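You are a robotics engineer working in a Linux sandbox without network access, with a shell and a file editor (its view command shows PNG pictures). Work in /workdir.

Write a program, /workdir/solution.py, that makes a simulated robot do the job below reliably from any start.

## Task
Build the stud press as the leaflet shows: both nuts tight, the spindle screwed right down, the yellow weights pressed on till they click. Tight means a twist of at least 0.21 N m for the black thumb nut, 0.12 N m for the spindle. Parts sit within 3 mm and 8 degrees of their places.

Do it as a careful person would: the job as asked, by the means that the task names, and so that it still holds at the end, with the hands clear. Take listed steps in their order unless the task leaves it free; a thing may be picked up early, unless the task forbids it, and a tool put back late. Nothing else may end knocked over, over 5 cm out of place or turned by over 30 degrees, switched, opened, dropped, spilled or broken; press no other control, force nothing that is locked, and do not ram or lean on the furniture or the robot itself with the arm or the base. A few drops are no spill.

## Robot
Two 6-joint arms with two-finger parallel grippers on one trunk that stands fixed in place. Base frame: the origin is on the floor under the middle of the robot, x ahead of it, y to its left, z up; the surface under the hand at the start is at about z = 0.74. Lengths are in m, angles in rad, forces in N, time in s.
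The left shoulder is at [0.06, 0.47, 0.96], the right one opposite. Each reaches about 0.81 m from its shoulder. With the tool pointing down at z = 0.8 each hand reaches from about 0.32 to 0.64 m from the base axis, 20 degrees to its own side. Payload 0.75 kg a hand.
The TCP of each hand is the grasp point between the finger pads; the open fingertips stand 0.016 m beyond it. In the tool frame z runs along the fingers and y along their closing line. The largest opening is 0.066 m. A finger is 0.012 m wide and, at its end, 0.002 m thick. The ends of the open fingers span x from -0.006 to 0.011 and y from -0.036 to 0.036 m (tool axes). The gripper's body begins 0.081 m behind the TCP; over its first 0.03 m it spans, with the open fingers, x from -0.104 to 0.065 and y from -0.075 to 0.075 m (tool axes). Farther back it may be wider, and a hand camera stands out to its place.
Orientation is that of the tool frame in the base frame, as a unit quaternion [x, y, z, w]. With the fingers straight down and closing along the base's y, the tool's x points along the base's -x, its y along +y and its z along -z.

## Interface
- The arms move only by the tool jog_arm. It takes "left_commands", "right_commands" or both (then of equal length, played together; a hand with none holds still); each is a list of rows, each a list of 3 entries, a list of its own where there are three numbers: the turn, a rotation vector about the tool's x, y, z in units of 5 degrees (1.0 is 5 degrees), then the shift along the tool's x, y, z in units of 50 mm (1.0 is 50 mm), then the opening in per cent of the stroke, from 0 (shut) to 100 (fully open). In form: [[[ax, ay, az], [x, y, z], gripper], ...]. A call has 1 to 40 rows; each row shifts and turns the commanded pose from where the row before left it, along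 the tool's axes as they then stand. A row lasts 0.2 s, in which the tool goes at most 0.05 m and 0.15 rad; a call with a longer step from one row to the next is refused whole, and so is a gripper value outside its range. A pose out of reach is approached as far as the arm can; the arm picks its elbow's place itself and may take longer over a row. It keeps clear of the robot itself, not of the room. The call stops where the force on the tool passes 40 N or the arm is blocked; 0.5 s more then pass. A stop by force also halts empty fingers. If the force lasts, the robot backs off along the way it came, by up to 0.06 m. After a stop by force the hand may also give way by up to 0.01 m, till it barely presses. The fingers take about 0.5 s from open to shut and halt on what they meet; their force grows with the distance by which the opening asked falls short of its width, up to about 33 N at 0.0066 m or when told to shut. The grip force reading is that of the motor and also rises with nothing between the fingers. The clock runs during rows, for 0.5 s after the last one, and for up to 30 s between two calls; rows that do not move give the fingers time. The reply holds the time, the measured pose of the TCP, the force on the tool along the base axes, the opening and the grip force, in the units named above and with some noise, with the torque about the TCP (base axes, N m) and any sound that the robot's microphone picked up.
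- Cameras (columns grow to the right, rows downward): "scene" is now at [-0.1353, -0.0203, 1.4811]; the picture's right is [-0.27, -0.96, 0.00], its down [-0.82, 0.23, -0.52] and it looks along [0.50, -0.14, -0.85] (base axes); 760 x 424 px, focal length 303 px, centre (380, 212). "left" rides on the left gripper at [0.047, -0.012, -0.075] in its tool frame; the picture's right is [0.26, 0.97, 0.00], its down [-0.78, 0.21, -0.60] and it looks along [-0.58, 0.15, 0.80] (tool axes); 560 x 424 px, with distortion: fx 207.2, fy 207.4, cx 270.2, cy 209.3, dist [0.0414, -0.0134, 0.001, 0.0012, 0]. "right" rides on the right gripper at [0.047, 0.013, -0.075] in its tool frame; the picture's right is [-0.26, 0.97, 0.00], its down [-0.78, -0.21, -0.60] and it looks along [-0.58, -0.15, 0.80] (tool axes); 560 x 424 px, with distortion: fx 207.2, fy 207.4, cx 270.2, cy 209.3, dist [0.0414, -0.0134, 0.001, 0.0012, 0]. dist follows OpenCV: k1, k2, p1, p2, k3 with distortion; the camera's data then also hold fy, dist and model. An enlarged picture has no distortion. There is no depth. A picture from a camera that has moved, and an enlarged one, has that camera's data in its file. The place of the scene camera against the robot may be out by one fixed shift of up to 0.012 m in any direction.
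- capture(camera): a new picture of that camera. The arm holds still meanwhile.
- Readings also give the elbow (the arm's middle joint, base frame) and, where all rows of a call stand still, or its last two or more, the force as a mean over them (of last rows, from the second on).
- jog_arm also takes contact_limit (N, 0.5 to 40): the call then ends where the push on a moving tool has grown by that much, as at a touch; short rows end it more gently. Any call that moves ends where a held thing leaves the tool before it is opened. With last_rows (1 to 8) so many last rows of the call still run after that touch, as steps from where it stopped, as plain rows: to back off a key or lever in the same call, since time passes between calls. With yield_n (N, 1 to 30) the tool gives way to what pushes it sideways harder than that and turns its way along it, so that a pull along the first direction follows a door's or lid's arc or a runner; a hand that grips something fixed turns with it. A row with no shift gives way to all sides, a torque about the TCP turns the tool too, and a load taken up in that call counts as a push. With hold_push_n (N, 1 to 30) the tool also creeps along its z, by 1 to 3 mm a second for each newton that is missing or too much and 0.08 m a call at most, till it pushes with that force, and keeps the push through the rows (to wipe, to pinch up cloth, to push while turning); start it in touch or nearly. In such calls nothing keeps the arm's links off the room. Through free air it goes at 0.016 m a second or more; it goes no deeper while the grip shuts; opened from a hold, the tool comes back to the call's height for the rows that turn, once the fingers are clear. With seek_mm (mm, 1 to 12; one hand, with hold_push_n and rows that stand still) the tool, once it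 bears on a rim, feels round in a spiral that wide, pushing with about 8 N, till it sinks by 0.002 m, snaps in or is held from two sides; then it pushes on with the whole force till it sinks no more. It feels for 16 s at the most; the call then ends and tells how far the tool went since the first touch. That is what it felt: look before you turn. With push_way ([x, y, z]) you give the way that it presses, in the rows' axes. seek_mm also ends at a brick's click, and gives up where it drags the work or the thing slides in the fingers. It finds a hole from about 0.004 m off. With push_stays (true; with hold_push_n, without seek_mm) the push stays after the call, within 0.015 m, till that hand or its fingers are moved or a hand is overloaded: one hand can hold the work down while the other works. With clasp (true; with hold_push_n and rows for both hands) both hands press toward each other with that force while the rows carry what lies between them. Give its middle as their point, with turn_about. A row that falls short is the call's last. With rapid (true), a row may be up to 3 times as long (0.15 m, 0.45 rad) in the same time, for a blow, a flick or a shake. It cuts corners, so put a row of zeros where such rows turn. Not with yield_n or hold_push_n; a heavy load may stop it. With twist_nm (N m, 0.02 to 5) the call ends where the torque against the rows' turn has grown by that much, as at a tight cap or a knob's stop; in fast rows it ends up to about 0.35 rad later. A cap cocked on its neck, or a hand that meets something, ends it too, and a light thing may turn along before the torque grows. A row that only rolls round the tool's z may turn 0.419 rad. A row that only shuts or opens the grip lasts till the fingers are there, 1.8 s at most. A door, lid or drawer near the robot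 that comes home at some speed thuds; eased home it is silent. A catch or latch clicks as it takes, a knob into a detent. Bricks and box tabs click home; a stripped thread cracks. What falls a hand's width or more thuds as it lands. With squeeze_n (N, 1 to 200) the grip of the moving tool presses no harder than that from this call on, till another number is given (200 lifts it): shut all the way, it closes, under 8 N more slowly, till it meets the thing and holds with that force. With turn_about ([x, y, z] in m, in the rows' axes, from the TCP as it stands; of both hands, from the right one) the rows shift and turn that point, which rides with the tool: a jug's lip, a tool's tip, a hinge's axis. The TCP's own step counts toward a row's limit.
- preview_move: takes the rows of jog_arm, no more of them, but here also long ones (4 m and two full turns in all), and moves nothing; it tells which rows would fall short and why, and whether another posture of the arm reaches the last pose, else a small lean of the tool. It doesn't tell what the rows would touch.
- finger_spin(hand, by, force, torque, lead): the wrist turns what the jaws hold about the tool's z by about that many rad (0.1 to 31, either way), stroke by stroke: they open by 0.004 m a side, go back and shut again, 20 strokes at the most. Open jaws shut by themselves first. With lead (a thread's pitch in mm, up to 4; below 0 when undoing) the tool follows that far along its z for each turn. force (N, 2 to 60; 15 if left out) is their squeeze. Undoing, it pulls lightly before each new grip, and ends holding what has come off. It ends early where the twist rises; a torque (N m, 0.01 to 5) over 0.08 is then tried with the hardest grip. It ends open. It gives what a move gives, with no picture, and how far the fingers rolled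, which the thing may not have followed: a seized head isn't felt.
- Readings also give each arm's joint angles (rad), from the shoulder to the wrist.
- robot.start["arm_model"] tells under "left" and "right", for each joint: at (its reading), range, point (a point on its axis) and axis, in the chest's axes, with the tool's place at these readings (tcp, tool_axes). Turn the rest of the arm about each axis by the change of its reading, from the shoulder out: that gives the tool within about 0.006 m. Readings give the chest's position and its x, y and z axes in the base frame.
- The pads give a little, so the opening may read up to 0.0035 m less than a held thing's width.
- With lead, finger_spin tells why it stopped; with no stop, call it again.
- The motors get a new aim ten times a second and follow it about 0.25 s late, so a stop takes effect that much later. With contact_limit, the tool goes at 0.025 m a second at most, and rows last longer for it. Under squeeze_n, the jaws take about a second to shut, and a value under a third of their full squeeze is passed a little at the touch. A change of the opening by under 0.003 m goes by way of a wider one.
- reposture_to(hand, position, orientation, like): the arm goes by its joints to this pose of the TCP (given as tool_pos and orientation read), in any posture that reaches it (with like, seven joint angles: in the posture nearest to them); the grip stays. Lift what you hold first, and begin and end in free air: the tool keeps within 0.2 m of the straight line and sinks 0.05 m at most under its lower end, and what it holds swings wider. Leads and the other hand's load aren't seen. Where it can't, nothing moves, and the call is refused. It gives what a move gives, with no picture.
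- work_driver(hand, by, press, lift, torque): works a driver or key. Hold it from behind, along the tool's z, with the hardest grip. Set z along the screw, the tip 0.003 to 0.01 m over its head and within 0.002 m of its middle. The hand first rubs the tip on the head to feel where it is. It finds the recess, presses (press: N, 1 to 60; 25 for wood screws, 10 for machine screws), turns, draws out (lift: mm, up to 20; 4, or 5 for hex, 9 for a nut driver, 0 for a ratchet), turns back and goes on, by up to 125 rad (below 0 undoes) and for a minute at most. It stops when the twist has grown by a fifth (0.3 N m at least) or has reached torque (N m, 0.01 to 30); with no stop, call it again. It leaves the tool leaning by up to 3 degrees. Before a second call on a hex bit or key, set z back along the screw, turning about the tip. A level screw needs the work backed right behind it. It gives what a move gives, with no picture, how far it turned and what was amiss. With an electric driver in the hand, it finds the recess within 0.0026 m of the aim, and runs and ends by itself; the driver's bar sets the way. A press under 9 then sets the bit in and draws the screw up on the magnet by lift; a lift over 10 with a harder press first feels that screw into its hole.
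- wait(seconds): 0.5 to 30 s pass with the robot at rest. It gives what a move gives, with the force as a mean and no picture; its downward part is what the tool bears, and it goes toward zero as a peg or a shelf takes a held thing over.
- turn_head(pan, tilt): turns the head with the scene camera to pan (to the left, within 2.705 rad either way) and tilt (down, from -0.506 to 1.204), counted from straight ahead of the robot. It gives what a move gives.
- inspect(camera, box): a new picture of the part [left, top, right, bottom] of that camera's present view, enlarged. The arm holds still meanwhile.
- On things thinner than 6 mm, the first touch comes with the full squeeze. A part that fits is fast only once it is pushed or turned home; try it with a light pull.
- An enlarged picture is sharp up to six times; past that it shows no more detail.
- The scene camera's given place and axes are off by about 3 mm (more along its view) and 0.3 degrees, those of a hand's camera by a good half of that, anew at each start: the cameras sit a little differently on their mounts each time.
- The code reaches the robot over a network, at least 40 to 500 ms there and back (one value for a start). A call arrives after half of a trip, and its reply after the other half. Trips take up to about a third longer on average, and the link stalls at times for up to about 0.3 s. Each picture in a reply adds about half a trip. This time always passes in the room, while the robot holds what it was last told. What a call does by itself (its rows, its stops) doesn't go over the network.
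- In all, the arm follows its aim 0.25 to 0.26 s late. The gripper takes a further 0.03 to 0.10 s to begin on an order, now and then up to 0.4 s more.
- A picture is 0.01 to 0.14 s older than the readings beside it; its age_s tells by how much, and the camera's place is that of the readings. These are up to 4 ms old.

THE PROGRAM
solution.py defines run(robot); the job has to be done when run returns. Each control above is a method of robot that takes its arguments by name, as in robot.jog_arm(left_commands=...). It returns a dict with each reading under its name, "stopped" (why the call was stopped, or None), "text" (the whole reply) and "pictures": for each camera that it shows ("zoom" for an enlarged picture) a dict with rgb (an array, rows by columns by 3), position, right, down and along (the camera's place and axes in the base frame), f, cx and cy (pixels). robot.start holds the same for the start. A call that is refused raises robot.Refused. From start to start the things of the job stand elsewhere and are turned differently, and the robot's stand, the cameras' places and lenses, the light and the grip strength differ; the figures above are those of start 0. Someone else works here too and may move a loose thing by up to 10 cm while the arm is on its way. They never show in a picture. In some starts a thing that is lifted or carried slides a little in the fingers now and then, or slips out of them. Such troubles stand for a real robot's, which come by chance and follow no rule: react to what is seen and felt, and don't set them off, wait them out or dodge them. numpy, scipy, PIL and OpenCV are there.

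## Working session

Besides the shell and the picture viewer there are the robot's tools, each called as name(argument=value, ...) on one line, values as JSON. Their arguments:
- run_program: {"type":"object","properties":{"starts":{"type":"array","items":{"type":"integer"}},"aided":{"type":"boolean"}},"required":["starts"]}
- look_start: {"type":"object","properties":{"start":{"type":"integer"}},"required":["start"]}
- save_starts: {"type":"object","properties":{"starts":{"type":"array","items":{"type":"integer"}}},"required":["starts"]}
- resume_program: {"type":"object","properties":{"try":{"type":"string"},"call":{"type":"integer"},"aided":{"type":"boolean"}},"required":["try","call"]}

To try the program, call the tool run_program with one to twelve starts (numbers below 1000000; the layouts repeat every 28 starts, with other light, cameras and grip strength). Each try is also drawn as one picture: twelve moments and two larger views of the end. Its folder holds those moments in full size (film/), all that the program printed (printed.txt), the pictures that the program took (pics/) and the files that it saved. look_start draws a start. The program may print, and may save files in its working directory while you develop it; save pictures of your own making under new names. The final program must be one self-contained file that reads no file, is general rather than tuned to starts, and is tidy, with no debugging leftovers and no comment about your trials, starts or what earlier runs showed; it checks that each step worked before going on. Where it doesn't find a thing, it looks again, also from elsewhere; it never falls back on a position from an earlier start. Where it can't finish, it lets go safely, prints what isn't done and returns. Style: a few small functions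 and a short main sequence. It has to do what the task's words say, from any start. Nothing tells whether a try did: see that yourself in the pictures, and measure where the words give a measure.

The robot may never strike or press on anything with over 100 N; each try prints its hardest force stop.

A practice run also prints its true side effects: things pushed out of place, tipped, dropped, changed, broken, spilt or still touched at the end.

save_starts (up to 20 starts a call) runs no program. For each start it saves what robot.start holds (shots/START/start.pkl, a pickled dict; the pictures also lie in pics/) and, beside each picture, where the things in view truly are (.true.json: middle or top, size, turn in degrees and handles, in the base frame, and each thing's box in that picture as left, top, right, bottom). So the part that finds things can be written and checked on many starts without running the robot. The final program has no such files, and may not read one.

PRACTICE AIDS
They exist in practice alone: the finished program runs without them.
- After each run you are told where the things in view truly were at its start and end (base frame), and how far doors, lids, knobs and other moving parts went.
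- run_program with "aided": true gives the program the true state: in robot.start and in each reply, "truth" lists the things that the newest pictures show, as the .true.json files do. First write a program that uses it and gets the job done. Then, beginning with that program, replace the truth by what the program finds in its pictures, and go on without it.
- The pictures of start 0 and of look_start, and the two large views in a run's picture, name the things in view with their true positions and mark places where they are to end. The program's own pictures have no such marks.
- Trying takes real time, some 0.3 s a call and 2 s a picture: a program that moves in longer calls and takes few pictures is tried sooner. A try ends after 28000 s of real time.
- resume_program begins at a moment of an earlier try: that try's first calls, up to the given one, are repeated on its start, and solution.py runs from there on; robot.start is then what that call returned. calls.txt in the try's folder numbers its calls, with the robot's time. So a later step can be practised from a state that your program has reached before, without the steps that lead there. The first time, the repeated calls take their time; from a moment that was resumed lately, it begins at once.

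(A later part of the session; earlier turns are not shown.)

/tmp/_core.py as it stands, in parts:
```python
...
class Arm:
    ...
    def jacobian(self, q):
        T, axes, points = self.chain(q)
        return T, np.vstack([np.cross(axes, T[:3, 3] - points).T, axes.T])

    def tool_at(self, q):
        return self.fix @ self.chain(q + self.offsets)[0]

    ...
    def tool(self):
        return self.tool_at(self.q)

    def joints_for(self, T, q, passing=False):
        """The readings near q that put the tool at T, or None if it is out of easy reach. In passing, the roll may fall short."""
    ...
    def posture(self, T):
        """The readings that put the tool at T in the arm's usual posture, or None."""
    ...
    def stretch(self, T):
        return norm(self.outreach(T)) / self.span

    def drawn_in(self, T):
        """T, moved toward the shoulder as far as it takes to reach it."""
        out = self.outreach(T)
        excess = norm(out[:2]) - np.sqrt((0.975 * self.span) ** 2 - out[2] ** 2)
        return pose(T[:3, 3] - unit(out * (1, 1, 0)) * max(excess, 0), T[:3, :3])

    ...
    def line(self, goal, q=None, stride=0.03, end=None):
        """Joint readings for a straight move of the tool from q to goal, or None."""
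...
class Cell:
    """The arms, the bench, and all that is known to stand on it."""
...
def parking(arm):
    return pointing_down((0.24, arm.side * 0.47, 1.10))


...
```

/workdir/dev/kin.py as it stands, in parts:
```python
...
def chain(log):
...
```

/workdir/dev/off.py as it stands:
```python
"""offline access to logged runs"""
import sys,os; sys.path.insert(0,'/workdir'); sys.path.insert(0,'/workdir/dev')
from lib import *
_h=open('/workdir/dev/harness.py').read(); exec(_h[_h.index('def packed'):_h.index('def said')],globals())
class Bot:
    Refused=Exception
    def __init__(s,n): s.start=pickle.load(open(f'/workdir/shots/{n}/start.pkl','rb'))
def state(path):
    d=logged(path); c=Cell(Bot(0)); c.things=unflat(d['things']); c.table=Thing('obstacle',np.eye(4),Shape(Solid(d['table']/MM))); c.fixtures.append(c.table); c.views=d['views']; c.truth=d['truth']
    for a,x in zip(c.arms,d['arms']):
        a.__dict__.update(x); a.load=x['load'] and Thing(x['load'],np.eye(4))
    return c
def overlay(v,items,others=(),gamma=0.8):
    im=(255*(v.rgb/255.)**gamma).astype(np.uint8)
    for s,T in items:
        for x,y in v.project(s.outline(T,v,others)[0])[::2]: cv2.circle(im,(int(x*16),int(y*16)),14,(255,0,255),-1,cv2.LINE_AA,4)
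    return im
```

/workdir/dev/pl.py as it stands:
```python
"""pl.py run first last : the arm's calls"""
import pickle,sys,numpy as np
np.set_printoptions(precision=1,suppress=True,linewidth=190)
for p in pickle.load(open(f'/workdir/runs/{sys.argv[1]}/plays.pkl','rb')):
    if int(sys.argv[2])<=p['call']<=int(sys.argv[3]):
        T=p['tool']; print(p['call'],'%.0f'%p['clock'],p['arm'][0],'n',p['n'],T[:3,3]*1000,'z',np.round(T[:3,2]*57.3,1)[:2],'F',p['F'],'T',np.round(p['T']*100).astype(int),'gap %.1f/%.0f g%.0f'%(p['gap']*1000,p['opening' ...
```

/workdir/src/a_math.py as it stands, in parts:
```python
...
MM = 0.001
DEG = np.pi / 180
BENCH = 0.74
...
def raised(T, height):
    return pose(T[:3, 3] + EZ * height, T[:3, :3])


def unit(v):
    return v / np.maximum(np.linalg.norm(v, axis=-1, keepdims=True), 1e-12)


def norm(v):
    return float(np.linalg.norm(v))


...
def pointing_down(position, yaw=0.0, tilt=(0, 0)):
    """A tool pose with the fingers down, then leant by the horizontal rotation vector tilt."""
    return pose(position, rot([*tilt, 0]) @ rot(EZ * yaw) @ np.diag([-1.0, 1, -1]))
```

```bash
cd /workdir; ./py - <<'EOF'
from off import *
np.set_printoptions(precision=2)
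c=Cell(Bot(0))
for s in (0,1,2,5,6,7):
    P=pickle.load(open(f'/workdir/runs/029_start{s}/plays.pkl','rb')); seen=0
    for a,p in zip(P,P[1:]):
        if p['opening']==0 and 0.0125<a['gap']<0.016 and p['n']>2 and a['opening']==0:
            arm=c.arms[p['arm']=='right']; seen+=1
            if seen>(9 if s in(0,5,6) else 2): break
            T0,J=arm.jacobian(p['q0']); T1,J=arm.jacobian(p['q']); C=arm.chain(p['c']-p['sag'])[0]; pull=(C-T0)[:2,3]; rad=unit((T0[:3,3]-arm.points[1])[:2])
            tau=J.T@np.r_[p['F'],p['T']]
            print(s,p['call'],p['arm'][0],'r %.2f'%norm((T0[:3,3]-arm.points[1])[:2]),'pull %3.0f at %4.0f'%(norm(pull)/MM,np.arccos(unit(pull)@-rad)/DEG),'moved %3.0f'%(norm((T1-T0)[:2,3])/MM),'BLOCKED '+p['said'].split('in row')[1][:3] if not p['ok'] else ('F',p['F'],'lag',p['c']-p['sag']-p['q'],'tau',tau))
EOF
```

```text
0 122 r r 0.51 pull 229 at   95 moved 158 ('F', array([  6.6, -21.3,   2.4]), 'lag', array([ 0.12,  0.02, -0.03,  0.03, -0.01,  0.  ]), 'tau', array([-9.68,  0.33,  3.73, -2.38,  3.  ,  0.1 ]))
0 123 r r 0.57 pull  95 at   94 moved  11 BLOCKED  17
0 242 r r 0.58 pull  86 at  100 moved  16 ('F', array([  8. , -20. ,   1.6]), 'lag', array([ 0.13,  0.01, -0.02,  0.04, -0.  ,  0.  ]), 'tau', array([-10.07,   0.52,   3.16,  -2.62,   2.54,  -0.11]))
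0 306 r r 0.58 pull  76 at  100 moved  11 ('F', array([  2.1, -24.4,   3.6]), 'lag', array([ 0.12,  0.01, -0.01,  0.02, -0.03,  0.02]), 'tau', array([-8.37,  0.3 ,  4.6 , -2.2 ,  3.87, -0.07]))
0 307 r r 0.59 pull  91 at   94 moved   6 BLOCKED  16
0 364 l r 0.54 pull  70 at   10 moved  60 ('F', array([ 11.9, -14.7,  -0.4]), 'lag', array([ 0.01, -0.01,  0.01,  0.  ,  0.03,  0.  ]), 'tau', array([-0.97, -1.6 , -5.99, -0.33, -3.31,  0.01]))
0 365 l r 0.48 pull  22 at   35 moved   7 ('F', array([ 14.1, -14.1,  -1.6]), 'lag', array([ 0.02, -0.01,  0.02,  0.  ,  0.03,  0.  ]), 'tau', array([-2.07, -1.46, -6.31, -0.69, -3.76,  0.08]))
0 366 l r 0.47 pull  20 at   49 moved   0 ('F', array([ 14.1, -13.3,  -0.6]), 'lag', array([ 0.03, -0.01,  0.02,  0.01,  0.04,  0.  ]), 'tau', array([-2.21, -1.82, -6.33, -0.85, -3.61,  0.01]))
0 367 l r 0.47 pull  22 at   54 moved   2 ('F', array([12.4, -8. , -0.3]), 'lag', array([ 0.03, -0.01,  0.02,  0.01,  0.03, -0.  ]), 'tau', array([-2.97, -1.38, -4.57, -1.16, -2.57,  0.06]))
1 177 l r 0.55 pull 240 at   80 moved  63 BLOCKED  23
1 200 l r 0.54 pull 177 at   87 moved   2 BLOCKED  14
2 134 r r 0.56 pull 203 at   80 moved  28 BLOCKED  17
2 154 r r 0.55 pull 176 at   84 moved   8 BLOCKED  15
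5 69 r r 0.50 pull  79 at  107 moved  27 ('F', array([  4.8, -19.7,   4.2]), 'lag', array([ 0.1 ,  0.  , -0.01,  0.04, -0.02, -0.  ]), 'tau', array([-7.68, -0.27,  3.22, -2.73,  2.96, -0.14]))
5 70 r r 0.52 pull  77 at   95 moved  14 ('F', array([  6.5, -17.8,  -0.6]), 'lag', array([ 0.11,  0.01, -0.01,  0.04, -0.01,  0.01]), 'tau', array([-7.92,  1.7 ,  3.56, -2.72,  2.23, -0.03]))
5 71 r r 0.53 pull  82 at   94 moved  15 ('F', array([  8.9, -16.4,   1.5]), 'lag', array([ 0.11,  0.  , -0.01,  0.04, -0.01, -0.  ]), 'tau', array([-8.34,  0.43,  2.42, -2.98,  1.95, -0.27]))
5 72 r r 0.54 pull  83 at   91 moved  12 ('F', array([  8.8, -17.6,  -0.7]), 'lag', array([ 0.12,  0.  , -0.01,  0.04, -0.01,  0.  ]), 'tau', array([-8.74,  1.67,  3.28, -3.01,  2.09, -0.09]))
5 73 r r 0.54 pull  82 at   85 moved  18 ('F', array([13.8, -4.3, -5.1]), 'lag', array([ 0.1 , -0.02,  0.  ,  0.04,  0.  ,  0.  ]), 'tau', array([-7.44,  2.31,  0.57, -2.55, -0.62, -0.18]))
5 90 l r 0.53 pull  53 at   25 moved  41 ('F', array([  5.3, -18.5,  -8.2]), 'lag', array([-0.03, -0.03,  0.02, -0.01,  0.01,  0.  ]), 'tau', array([ 1.95,  1.98, -3.83,  0.75, -3.41,  0.11]))
5 91 l r 0.49 pull  34 at   65 moved   8 ('F', array([  1.3, -18.2,  -7.7]), 'lag', array([-0.05, -0.02,  0.02, -0.02,  0.02,  0.01]), 'tau', array([ 3.84,  1.9 , -3.34,  1.19, -2.99, -0.13]))
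5 92 l r 0.48 pull  39 at   90 moved   7 ('F', array([ -5.7,  -6.6, -10.5]), 'lag', array([-0.06, -0.02, -0.01, -0.02,  0.01,  0.01]), 'tau', array([ 4.07,  4.63,  1.82,  1.22, -0.52, -0.13]))
5 93 l r 0.48 pull  36 at   94 moved   1 ('F', array([-12. ,   2. ,  -1.8]), 'lag', array([-0.06,  0.01, -0.01, -0.03, -0.01,  0.01]), 'tau', array([ 4.7 ,  1.61,  2.97,  1.53,  1.46, -0.19]))
6 138 r r 0.60 pull 209 at   39 moved 175 BLOCKED  29
6 156 r r 0.50 pull  95 at   89 moved  50 ('F', array([  6.8, -11.4,  -0.6]), 'lag', array([ 0.08,  0.01, -0.  ,  0.03, -0.01,  0.01]), 'tau', array([-5.63,  1.08,  2.31, -1.77,  1.35, -0.1 ]))
6 157 r r 0.51 pull  61 at   94 moved  14 ('F', array([  6.6, -13.1,   1.1]), 'lag', array([ 0.08,  0.01, -0.02,  0.03,  0.  , -0.  ]), 'tau', array([-6.08,  0.38,  2.35, -1.93,  1.71,  0.12]))
6 158 r r 0.51 pull  62 at   93 moved   5 ('F', array([  6.6, -17.8,   3. ]), 'lag', array([ 0.1 ,  0.01, -0.01,  0.04, -0.02, -0.  ]), 'tau', array([-7.13, -0.04,  3.16, -2.39,  2.65,  0.15]))
6 159 r r 0.52 pull  70 at   91 moved  12 ('F', array([ 10. , -14. ,   1.3]), 'lag', array([ 0.1 ,  0.01, -0.01,  0.03, -0.  , -0.  ]), 'tau', array([-7.72,  0.28,  2.25, -2.46,  1.72,  0.03]))
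6 160 r r 0.52 pull  69 at   80 moved   7 ('F', array([17.1,  0.6, -0.1]), 'lag', array([ 0.11, -0.01,  0.01,  0.03,  0.01, -0.  ]), 'tau', array([-8.03, -1.03, -2.35, -2.77, -1.56,  0.03]))
7 115 r r 0.57 pull 195 at   76 moved 118 ('F', array([ 10.3, -15.8,   1.4]), 'lag', array([ 0.13,  0.01, -0.01,  0.03, -0.01,  0.01]), 'tau', array([-9.43,  0.19,  2.27, -2.29,  1.73,  0.06]))
7 116 r r 0.56 pull  94 at   90 moved   1 BLOCKED  15
```

```bash
cd /workdir; grep -A3 "pick L anvil" runs/029_start5/log.txt | cut -c1-170; grep "find anvil" runs/029_start5/log.txt | head -3;  grep -A3 "pick L anvil" runs/029_start7/log.txt | cut -c1-170; grep -v "find" runs/029_start4/log.txt | head -40 | cut -c1-170; ls runs/029_start5 runs/029_start7 | grep anvil | grep ^v
```

```text
[ 104    230] > pick L anvil@[422, 53, 771] hold22~0w24
[ 107    248]     measure anvil [421.6  53.6 771. ] lean 0.0 d [-0.4  0.6  0. ] [0. 0. 0.] q 0.65
[ 107    248] TROUBLE pick Trouble("the anvil isn't where it was")
[ 107    248] > clear_hands
[ 119    260]     find anvil  0.14 (array([ 198.6, -513.6,  740. ]), 0)
[ 121    269]     find anvil hand 0.18 (array([548.7, 361.7, 740. ]), 0)
[ 124    273]     find anvil hand 0.15 (array([546.9, 352.7, 740. ]), 0)
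[ 848   1605] > pick L anvil@[504, 80, 771] hold22~0w24
[ 851   1622]     measure anvil [503.7  80.3 771. ] lean 0.0 d [-0.8  0.3  0. ] [0. 0. 0.] q 0.69
[ 851   1622] TROUBLE pick Trouble("the anvil isn't where it was")
[ 851   1622] > clear_hands
--
[1015   1895] > pick L anvil@[480, 281, 740] hold22~0w24
[1018   1908]     measure anvil [476.6 272.  740. ] lean 0.0 d [-3.4 -9.2  0. ] [0. 0. 0.] q 0.26
[1018   1908] TROUBLE pick Trouble("the anvil isn't where it was")
[1018   1908] > clear_hands
[   0      0] > learn_bench
[  36     82] > survey
[  42     82] > look_round fence [bed@[514, 146, 740] block@[521, 379, 740] obstacle@[0, 0, 0]]
[  73    164] > look_round spindle [bed@[514, 146, 740] block@[521, 379, 740] obstacle@[0, 0, 0]]
[  80    191]   bed bed@[514, 146, 740] -81 lacks ['fence'] clutter 11
[  80    191] > do_step step0:anvil
[  80    191] > pick L anvil@[530, 300, 771] hold0~0w24
[  83    204]     measure anvil [530.9 299.4 771. ] lean 0.0 d [ 1.  -0.1  0. ] [0. 0. 0.] q 0.57
[  86    208]     measure anvil [530.8 299.6 771. ] lean 0.0 d [-0.1  0.2  0. ] [0. 0. 0.] q 0.49
[  90    211]     measure anvil [531.1 300.6 770.2] lean 0.4 d [ 0.3  0.9 -0.8] [-0.3  0.3  0. ] q 0.51
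[  94    219]     check_load anvil [515.1 143.4 772.5] lean 5.6 d [ 1.1 -0.8  0.4] [-2.9 -4.7  0.1] q 0.53
[  95    219]     sight bed [514.9 145.8 740. ] lean 0.0 d [ 0.7 -0.1  0. ] [0.  0.  0.9] q 0.35
[  95    219] TROUBLE do_step Trouble('the anvil sits badly in the fingers')
[  95    219] > clear_hands
[  96    222] > set_down L
[  98    222]     check_load anvil [514.5 143.7 771.7] lean 5.6 d [0. 0. 0.] [ 0.2 -0.1  0. ] q 0.53
[ 101    227]     check_load anvil [381.9 157.7 774.5] lean 0.5 d [ 0.  -0.1  0.5] [-0.4 -0.3  0. ] q 0.52
[ 109    237]     measure anvil [379.9 160.5 740. ] lean 0.0 d [-1.3 -0.2  0. ] [0. 0. 0.] q 0.45
[ 111    244] > survey
[ 117    244] > look_round fence [bed@[515, 146, 740] block@[521, 379, 740] cross bar@[437, 355, 740]]
[ 147    317] > look_round spindle [bed@[515, 146, 740] block@[521, 379, 740] cross bar@[437, 355, 740]]
[ 154    342]   bed bed@[515, 146, 740] -80 lacks ['fence'] clutter 10
[ 154    342] > do_step step0:anvil
[ 154    342] > pick L anvil@[380, 160, 740] hold22~0w24
[ 157    357]     measure anvil [380.4 160.4 740. ] lean 0.0 d [ 0.4 -0.   0. ] [0. 0. 0.] q 0.56
[ 160    360]     measure anvil [380.4 160.4 740. ] lean 0.0 d [ 0.1 -0.   0. ] [0. 0. 0.] q 0.65
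[ 160    360] TROUBLE pick Trouble("the anvil isn't where it was")
[ 160    360] > clear_hands
[ 165    368] > survey
[ 165    368] > clear_hands
[ 170    374] > survey
[ 170    374] > clear_hands
[ 175    381] > survey
[ 175    381] > clear_hands
[ 180    387] > survey
[ 180    387] > clear_hands
[ 185    393] > survey
[ 185    393] > clear_hands
[ 188    396] TROUBLE free_hand Trouble("the left hand can't reach there")
[ 189    398] END
v0107_measure_anvil.pkl
v0851_measure_anvil.pkl
v1018_measure_anvil.pkl
```

```bash
cd /workdir; ./py - <<'EOF'
from off import *
np.set_printoptions(precision=2)
def dbg(c,arm,goal):
    end=arm.posture(goal); print('q',arm.q,'tool',arm.tool[:3,3],'end',end,'st',round(arm.stretch(arm.tool),3),round(arm.stretch(goal),3))
    if end is None: return
    h=max(arm.tool[2,3],goal[2,3]); q=arm.q
    for foot in (arm.q,end):
        T=arm.tool_at(foot); T=arm.drawn_in(raised(T,h-T[2,3])); top=arm.joints_for(T,foot,True); print(' top',top, None if top is None else arm.line(T,q,0.035,top) is not None); q=top
        if q is None: break
import glob
c=state('029_start4/s0160_trouble'); dbg(c,c.arms[0],parking(c.arms[0]))
c=state('029_start4/s0188_trouble'); dbg(c,c.arms[0],parking(c.arms[0]))
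c=state('029_start3/s0069_trouble'); a=c.arms[0]; dbg(c,a,a.drawn_in(pointing_down((0.52,0.36,BENCH+0.15),tilt=(0,0.15)))); print(a.limits.T)
EOF
grep -v "find" runs/029_start6/log.txt | sed -n '/step1:fence/,$p' | head -40 | cut -c1-170; python3 dev/pl.py 029_start4 158 172
```

```text
q [0.77 0.89 1.2  0.02 1.43 0.  ] tool [0.39 0.15 0.77] end [ 0.   -0.59  1.97  0.02  1.74  0.02] st 0.876 0.632
 top None None
q [0.77 0.75 0.64 0.02 2.11 0.  ] tool [0.4  0.14 1.01] end [ 0.   -0.59  1.97  0.02  1.74  0.02] st 0.976 0.632
 top None None
q [-0.03 -0.6   1.97  0.01  1.81  0.03] tool [0.23 0.47 1.1 ] end [0.21 0.59 1.28 0.05 1.46 0.25] st 0.631 0.855
 top [-0.03 -0.6   1.97  0.01  1.81  0.03] True
 top None None
[[-3.05 -1.82  0.03 -3.05 -1.83 -3.05]
 [ 3.05  1.22  3.11  3.05  2.2   3.05]]
[ 202    310] > do_step step1:fence
[ 202    310] > shift [fence@[659, -86, 740]] [[R hold0~0w18 0.2578] [L hold0~0w18 0.2699] [R hold7~0w18 0.3296]]
[ 202    310] > pick R fence@[659, -86, 740] hold-45~7w18
[ 206    326]     measure fence [658.9 -85.2 740. ] lean 0.0 d [-0.1  0.7  0. ] [ 0.   0.  -0.2] q 0.53
[ 206    326] TROUBLE pick Trouble("the fence can't be taken as planned")
[ 206    326] > clear_hands
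[ 212    337] > survey
[ 218    337]   bed bed@[319, 21, 740] -169 lacks [] clutter 7
[ 218    337] > do_step step1:fence
[ 218    337] > shift [fence@[659, -85, 740]] [[R hold0~0w18 0.2578] [L hold0~0w18 0.2699] [R hold7~0w18 0.3296]]
[ 218    337] > pick R weight@[602, -231, 740] hold-7~0w30
[ 221    349]     measure weight [ 601.7 -230.4  740. ] lean 0.0 d [-0.1  0.4  0. ] [0. 0. 0.] q 0.60
[ 224    351]     measure weight [ 601.8 -230.4  740. ] lean 0.0 d [ 0.1 -0.   0. ] [0. 0. 0.] q 0.63
[ 227    353]     measure weight [ 601.4 -230.6  740. ] lean 0.0 d [-0.3 -0.2  0. ] [0. 0. 0.] q 0.67
[ 234    358]     measure weight [ 601.4 -229.4  740.2] lean 0.2 d [-0.1  1.2  0.2] [-0.2 -0.   0. ] q 0.59
[ 235    360] > set_down R [] [obstacle@[657, -120, 759]/128 obstacle@[635, -153, 789]/128]
[ 237    360]     check_load weight [ 599.1 -230.2  781. ] lean 1.1 d [ 0.  -0.  -0.1] [ 0.  0. -0.] q 0.56
[ 240    363]     check_load weight [ 462.4 -340.6  772.5] lean 0.6 d [-0. -0.  0.] [ 0. -0. -0.] q 0.42
[ 248    371]     measure weight [ 458.6 -339.2  740. ] lean 0.0 d [0.8 0.4 0. ] [0. 0. 0.] q 0.44
[ 248    371] > shift [fence@[659, -85, 740]] [[R hold0~0w18 0.2578] [L hold0~0w18 0.2699] [R hold7~0w18 0.3295]]
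[ 248    371] > pick R fence@[659, -85, 740] hold-45~7w18
[ 251    377]     measure fence [658.3 -86.  740. ] lean 0.0 d [-0.6 -0.8  0. ] [0. 0. 0.] q 0.58
[ 251    377] TROUBLE pick Trouble("the right hand can't reach there")
[ 251    377] > clear_hands
[ 257    388] > survey
[ 263    388]   bed bed@[319, 21, 740] -169 lacks [] clutter 7
[ 263    388] > do_step step1:fence
[ 263    388] > shift [fence@[658, -86, 740]] [[R hold0~0w18 0.2577] [L hold0~0w18 0.2699] [R hold7~0w18 0.3295]]
[ 263    388] > pick R fence@[658, -86, 740] hold-52~7w18
[ 266    401]     measure fence [657.9 -86.9 740. ] lean 0.0 d [-0.5 -0.9  0. ] [ 0.   0.  -0.2] q 0.49
[ 266    401] TROUBLE pick Trouble("the fence isn't where it was")
[ 266    401] > clear_hands
[ 272    413] > survey
[ 278    413] > look_round fence [block@[519, 287, 740] cross bar@[407, 265, 740] rest@[420, -273, 740]]
[ 285    435] > clear_hands
[ 287    437] > survey
[ 293    437] > look_round fence [block@[519, 287, 740] cross bar@[407, 265, 740] rest@[420, -273, 740]]
[ 300    458] > clear_hands
[ 302    460] > survey
[ 308    460] > look_round fence [block@[519, 287, 740] cross bar@[407, 265, 740] rest@[420, -273, 740]]
158 360 l n 5 [387.7 154.9 769.8] z [-15.6  15.3] F [-0.7 -1.6  1.6] T [1 4 6] gap 36.7/37 g0  
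161 363 l n 1 [387.5 155.2 769.5] z [-15.8  15.3] F [ 0.3 -0.7  1. ] T [0 3 5] gap 36.7/37 g0  
162 364 l n 1 [387.4 155.4 768.8] z [-15.8  15.3] F [-0.9  1.2  1.2] T [-2 -1  3] gap 48.6/49 g0  
163 365 l n 1 [387.4 155.5 768.7] z [-15.8  15.3] F [-2.3  1.7  0.9] T [-3 -3  3] gap 48.6/49 g0  
164 367 l n 5 [403.8 140.  818.1] z [-15.6  15.2] F [-0.3  1.3 -2.1] T [-4 -2 -3] gap 48.6/49 g0  
165 368 r n 1 [ 234.9 -469.4 1104.6] z [ 1.4 -0. ] F [ 0.3 -1.  -0.4] T [-2  1 -1] gap 65.9/66 g0  
166 369 l n 1 [403.9 139.7 819.1] z [-15.6  15.1] F [ 0.3 -0.1 -1.5] T [-3 -3 -5] gap 48.6/49 g0  
167 370 l n 1 [405.1 138.5 819.8] z [-15.2  14.7] F [ 5.6 -4.4 -1.6] T [5 5 2] gap 61.0/61 g0  
168 372 l n 1 [405.1 138.5 819.8] z [-15.2  14.8] F [ 3.6 -3.5 -0.8] T [ 4 -1 -1] gap 61.0/61 g0  
169 373 l n 5 [417.9 125.7 865.3] z [-15.1  14.6] F [-4.   5.3 -0.2] T [-7 -2 -6] gap 61.0/61 g0  
170 374 r n 1 [ 234.9 -469.4 1104.6] z [ 1.4 -0. ] F [ 0.  -0.2  0.9] T [ 0 -2  4] gap 65.9/66 g0  
171 376 l n 1 [417.9 125.4 865.4] z [-15.1  14.6] F [-4.7  4.7 -0.4] T [-5 -6 -5] gap 61.0/61 g0  
172 377 l n 1 [418.3 125.7 865.8] z [-15.2  14.8] F [-4.8  5.  -0.1] T [-4 -1 -5] gap 65.8/66 g0  
```

```bash
cd /workdir; grep -v "find" runs/029_start0/log.txt | sed -n '/step0:anvil/,$p' | grep -n "TROUBLE\|DONE\|> \|peck\|home" | sed -n '18,125p' | cut -d: -f2- | cut -c1-150
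```

```text
[ 253    397] > look_round washer [block@[548, 244, 740] spring@[580, -332, 740] spring@[428, -424, 740]]
[ 291    463] > look_round spindle [block@[548, 244, 740] spring@[580, -332, 740] spring@[428, -424, 740]]
[ 295    477] > tow R 0.09
[ 310    508] > survey
[ 317    513] > look_round washer [block@[548, 244, 740] spring@[580, -332, 740] spring@[428, -424, 740]]
[ 355    577] > tow L 0.09
[ 370    604] > survey
[ 377    610] > look_round washer [block@[548, 244, 740] spring@[580, -332, 740] spring@[428, -424, 740]]
[ 415    674] > tow L 0.09
[ 431    706] > survey
[ 438    711] > look_round washer [block@[548, 244, 740] spring@[580, -332, 740] spring@[428, -424, 740]]
[ 476    776] > pick L anvil@[557, 164, 771] hold-30~0w24
[ 503    810]    peck 11.0 False [ 0.9 -1.5 10.5] [-0.8 -0.3  0.3] F [-0.8  1.5  4. ] T [130.  40.  10.] gap 22.6 
[ 507    811] TROUBLE do_step Trouble("the bed isn't where it was")
[ 507    811] > clear_hands
[ 508    812] > set_down L
[ 524    839] > survey
[ 530    839] > look_round washer [block@[548, 244, 740] spring@[580, -332, 740] spring@[428, -424, 740]]
[ 566    902] > do_step step0:anvil
[ 566    902] > pick L anvil@[301, 119, 740] hold0~0w24
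[ 593    938]    peck 11.0 True [ 0.8 -0.1  7.2] [-0.2 -0.  -0. ] F [ 0.9 -2.1  1. ] T [10. 50.  0.] gap 22.7 
[ 594    940]    home 0.0 [0.  0.4 1.4] [-0.3 -0.2 -0. ] F [-1.6  3.5  7.1] T [40. 20.  0.] gap 22.7  False
[ 599    943] DONE step0:anvil cpu 144 real 1038
[ 599    943] > do_step step1:fence
[ 599    943] > shift [fence@[677, -201, 740]] [[L hold0~0w18 0.431] [R hold0~0w18 0.4696] [L hold7~0w18 0.5025]]
[ 599    943] > pick R fence@[677, -201, 740] hold-38~0w18
[ 618    969] > set_down R [[L hold0~0w18 0.431] [R hold0~0w18 0.4696] [L hold7~0w18 0.5025]] []
[ 632    984] > pick L fence@[423, 60, 740] hold0~0w18
[ 663   1022]    peck 12.0 False [ 0.9 -1.3  9.7] [-0.4  0.3  0. ] F [-0.1  0.9  2.1] T [160.  10.  10.] gap 16.5 
[ 673   1029]    peck 12.0 False [ 0.9 -0.9  9.7] [-0.4  0.3 -0.1] F [ 0.  -0.2  1.9] T [90. 50. 40.] gap 16.5 
[ 682   1034]    peck 12.0 True [ 0.6 -0.6  8. ] [-0.3  0.7 -0.1] F [-1.8  0.8  0.9] T [20. 30. 50.] gap 16.5 
[ 683   1036]    home 0.0 [ 0.8 -0.3  1. ] [-0.2 -0.1 -0.1] F [0.4 1.1 6.4] T [-110.   90.  -90.] gap 16.5  False
[ 688   1039] DONE step1:fence cpu 153 real 1146
[ 688   1039] > do_step step2:spring
[ 688   1039] > pick R spring@[580, -332, 740] hold-30~0w26
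[ 716   1089]    peck 132.5 True [  0.8   1.7 129.1] [0.1 0.4 0.1] F [-0.9 -2.8 -0.2] T [-30.  10.  30.] gap 24.4 
[ 728   1100]    peck 99.5 True [ 1.  -0.7 94.5] [-1.   0.7 -0.6] F [-0.9 -2.5  1.1] T [ -40. -110.   20.] gap 24.4 
[ 729   1103]    home 0.0 [1.6 0.8 0.3] [ 0.1 -0.6  0.1] F [-0.3 -1.2  4.2] T [-100.  100.  -30.] gap 24.4  False
[ 734   1107] DONE step2:spring cpu 171 real 1241
[ 734   1107] > do_step step3:spring
[ 734   1107] > pick R spring@[428, -424, 740] hold-30~0w26
[ 758   1157]    peck 132.5 True [ -1.1  -1.1 127.7] [-0.3  0.7 -0.2] F [-1.2 -4.   0.2] T [10. 40. 40.] gap 25.1 
[ 769   1167]    peck 99.5 True [ 0.4 -0.1 96.2] [0.  0.3 0.2] F [-1.4 -3.2 -0.6] T [ 20.   0. -60.] gap 25.1 
[ 770   1170]    home 0.0 [0.4 0.3 0.7] [-0.  -0.6  0.3] F [-1.  -1.   6.4] T [-220.   60.  -30.] gap 25.1  False
[ 775   1174] DONE step3:spring cpu 190 real 1336
[ 775   1174] > do_step step4:bush
[ 775   1174] > pick R bush@[341, -178, 740] hold0~0w20
[ 803   1208]    peck 87.5 True [-0.3 -0.7 82. ] [-1.3  0.8  0. ] F [-1.8 -2.6 -1.2] T [-50.  10.  10.] gap 18.4 
[ 812   1215]    peck 54.5 True [ 0.1  0.4 49.3] [-0.3  0.   0.1] F [0.3 0.3 1. ] T [-70.  30. -10.] gap 18.4 
[ 813   1218]    home 0.0 [0.1 0.2 0.8] [ 0.3 -0.2  0.2] F [ 0.  -0.2  7.7] T [-190.   50.  -20.] gap 18.4  False
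[ 818   1221] DONE step4:bush cpu 200 real 1408
[ 818   1221] > do_step step5:bush
[ 818   1221] > pick R bush@[621, -267, 740] hold-7~0w20
[ 846   1258]    peck 87.5 True [-0.1 -0.4 81.6] [-0.2  1.2  0.1] F [-2.9 -5.7 -1.4] T [10. 40. 70.] gap 18.6 
[ 850   1262]    peck 54.5 True [ 0.  -0.2 51.6] [-0.1  0.7  0.1] F [-2.2 -5.3 -0.3] T [-10. -10. -30.] gap 18.6 
[ 851   1264]    home 0.0 [0.6 1.4 0.5] [-0.2 -0.2  0.3] F [-0.7 -4.7 12.9] T [-310.   40.   90.] gap 18.5  False
[ 856   1268] DONE step5:bush cpu 211 real 1471
[ 856   1268] > do_step step6:ram plate
[ 856   1268] > pick L ram plate@[341, 244, 740] hold7~0w38
[ 880   1304]    peck 83.0 True [-0.2 -0.2 79.3] [-0.1  0.1  0.1] F [ 0.9 -0.6 -0.5] T [ 40. -30. -20.] gap 37.6 
[ 887   1311]    peck 50.0 True [-0.5  1.1 46.7] [ 0.   0.  -0.1] F [-2.5  3.5 -1.5] T [ 40.  30. -40.] gap 37.6 
[ 896   1319]    peck 12.5 False [ 0.9 -0.4 11.1] [-0.1 -0.1  0.2] F [-1.   0.   2.2] T [ 70.  50. -40.] gap 37.6 
[ 911   1330]    peck 12.5 True [ 0.7 -1.5  9.4] [-0.2 -0.   0.1] F [-0.4 -0.5  0.1] T [ 40. -30. -50.] gap 37.6 
[ 912   1331]    home 0.0 [ 0.3 -0.3  0.5] [-0.2 -0.2 -0. ] F [-0.2  0.3  9.1] T [270. 190.  40.] gap 37.6  False
[ 917   1335] DONE step6:ram plate cpu 214 real 1542
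[ 917   1335] > do_step step7:punch
[ 917   1335] > shift [punch@[488, 255, 752]/86] [[L hold0~0w22 0.1281] [R hold0~0w22 0.1384] [R hold7~0w22 0.2501]]
[ 917   1335] TROUBLE shift Trouble('neither hand can take the punch')
[ 917   1335] > clear_hands
[ 923   1357] > survey
[ 929   1357] > look_round washer [block@[548, 244, 740] weight@[699, -257, 740] weight@[505, -379, 740]]
[ 967   1427] > do_step step7:punch
[ 967   1427] > pick L punch@[511, 252, 753]/87 hold-52~0w22
[ 990   1478]    peck 30.0 True [-0.6  0.1 24.1] [0.2 0.6 0.4] F [-0.9  1.1  0.7] T [ 30. -10.  40.] gap 20.7 
[ 991   1479]    home 6.0 [-0.5 -0.6  6.4] [-0.2  0.4  0.3] F [-0.4 -0.6  1. ] T [110.  10. -10.] gap 20.7  False
[ 996   1482] DONE step7:punch cpu 255 real 1700
[ 996   1482] > do_step step8:cross bar
[ 996   1482] > pick L cross bar@[398, 200, 740] hold0~0w32
[1019   1511]    peck 33.0 False [ 0.1  0.1 32.7] [-0.4  0.9  0. ] F [-0.4  2.7  1.6] T [-170.  -10.   40.] gap 31.7 
[1027   1515]    peck 33.0 False [-0.2 -0.  32.5] [0.1 0.8 0. ] F [-0.8 -1.   6.3] T [260. 180.  20.] gap 31.7 
[1035   1520]    peck 33.0 False [ 0.3 -0.1 32.8] [0.1 0.3 0.1] F [ 2.3 -3.6  3.1] T [ 90.  70. -20.] gap 31.7 
[1043   1525]    peck 33.0 False [ 0.  0. 33.] [-0.3  0.1 -0. ] F [ 0.9 -0.3  2.6] T [-40.  20.  20.] gap 31.7 
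[1054   1532]    peck 33.0 False [-0.5  0.6 32.6] [0.3 0.4 0.1] F [-3.5  4.7  2.5] T [270. 140.  40.] gap 31.7 
[1062   1537]    peck 33.0 False [-0.2  0.1 32.9] [0.3 0.4 0.1] F [-2.1  5.3 -0.7] T [-240.  -20.   20.] gap 31.7 
[1077   1547]    peck 33.0 False [ 0.8 -1.  32.9] [-0.1 -0.1  0.1] F [ 0.1 -0.5  0. ] T [240.  80. -10.] gap 31.7 
[1092   1558]    peck 33.0 False [ 0.3 -0.1 32.3] [ 0.2 -0.1  0. ] F [-2.4  4.4 -1.9] T [180.  20.   0.] gap 31.7 
[1096   1559] TROUBLE do_step Trouble("the cross bar doesn't go on")
[1096   1559] > clear_hands
[1097   1561] > set_down L
[1112   1582] > survey
[1118   1582] > look_round washer [block@[548, 244, 740] weight@[699, -257, 740] weight@[505, -379, 740]]
[1154   1652] > do_step step8:cross bar
[1154   1652] > pick L cross bar@[338, 159, 740] hold0~0w32
[1188   1691]    peck 33.0 False [-0.  -0.5 32.7] [-0.1  0.6 -0.1] F [-3.6  6.2  6.7] T [-50.  50. -20.] gap 31.9 
[1203   1701]    peck 33.0 False [ 0.7 -0.4 32.8] [0.6 0.8 0.1] F [-3.5  7.3  2.7] T [-110.  -20.  -60.] gap 31.9 
[1214   1709]    peck 33.0 False [ 1.1 -2.3 32.6] [-0.5 -0.2  0.1] F [ 2.1 -4.9  3.9] T [240. 150. -80.] gap 31.9 
[1229   1719]    peck 33.0 False [ 0.1 -1.1 32.8] [-0.2  0.8 -0. ] F [-0.9  0.9  9.1] T [290. 150. -30.] gap 31.9 
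[1244   1730]    peck 33.0 False [ 0.8 -1.4 32.5] [0.3 0.6 0.1] F [-2.   5.5  1.5] T [-30. -10. 120.] gap 31.9 
[1258   1740]    peck 33.0 False [ 0.4 -0.5 32.6] [ 0.5 -0.2  0.1] F [-3.   3.5 -0.8] T [-70.  70.  20.] gap 31.9 
[1273   1750]    peck 33.0 False [-0.1 -1.1 33. ] [0.1 0.  0.1] F [-3.6  6.8 -0.4] T [-220.   50.    0.] gap 31.9 
[1281   1755]    peck 33.0 False [ 0.6 -0.6 32.9] [0.  0.2 0. ] F [-0.8  2.4  2.3] T [250.  90. -60.] gap 31.9 
[1285   1756] TROUBLE do_step Trouble("the cross bar doesn't go on")
[1285   1756] > clear_hands
[1286   1758] > set_down L
[1301   1778] > survey
[1307   1778] > look_round washer [block@[548, 244, 740] weight@[699, -257, 740] weight@[505, -379, 740]]
[1343   1847] > do_step step8:cross bar
[1343   1847] > pick L cross bar@[339, 160, 740] hold0~0w32
```

```bash
cd /workdir; ls; wc -l src/*.py dev/*.py
```

```text
__pycache__
build.sh
dev
old
ortho.py
pics
py
runs
sheet.py
shots
solution.py
src
start0
tr.py
   111 src/a_math.py
   197 src/b_view.py
   222 src/c_shape.py
    52 src/d_parts.py
   248 src/e_arm.py
    51 src/f_calib.py
   188 src/g_find.py
   223 src/h_cell.py
   235 src/i_grip.py
   134 src/j_bed.py
   159 src/k_fit.py
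    88 src/l_screw.py
    61 src/m_main.py
    43 dev/base.py
     9 dev/data.py
    17 dev/dims.py
     2 dev/ed.py
    90 dev/harness.py
    71 dev/kin.py
    31 dev/lib.py
    13 dev/mont.py
    17 dev/off.py
     6 dev/pl.py
    15 dev/plot.py
    14 dev/rec.py
     5 dev/see.py
     9 dev/show.py
    22 dev/sysid.py
    20 dev/t_find.py
    42 dev/tex.py
    49 dev/tex2.py
   117 dev/virt.py
    52 dev/x1.py
    27 dev/x10.py
    62 dev/x11.py
    15 dev/x12.py
    26 dev/x2.py
    17 dev/x3.py
    15 dev/x4.py
     6 dev/x5.py
     6 dev/x6.py
     9 dev/x7.py
    32 dev/x8.py
    24 dev/x9.py
  2852 total
```

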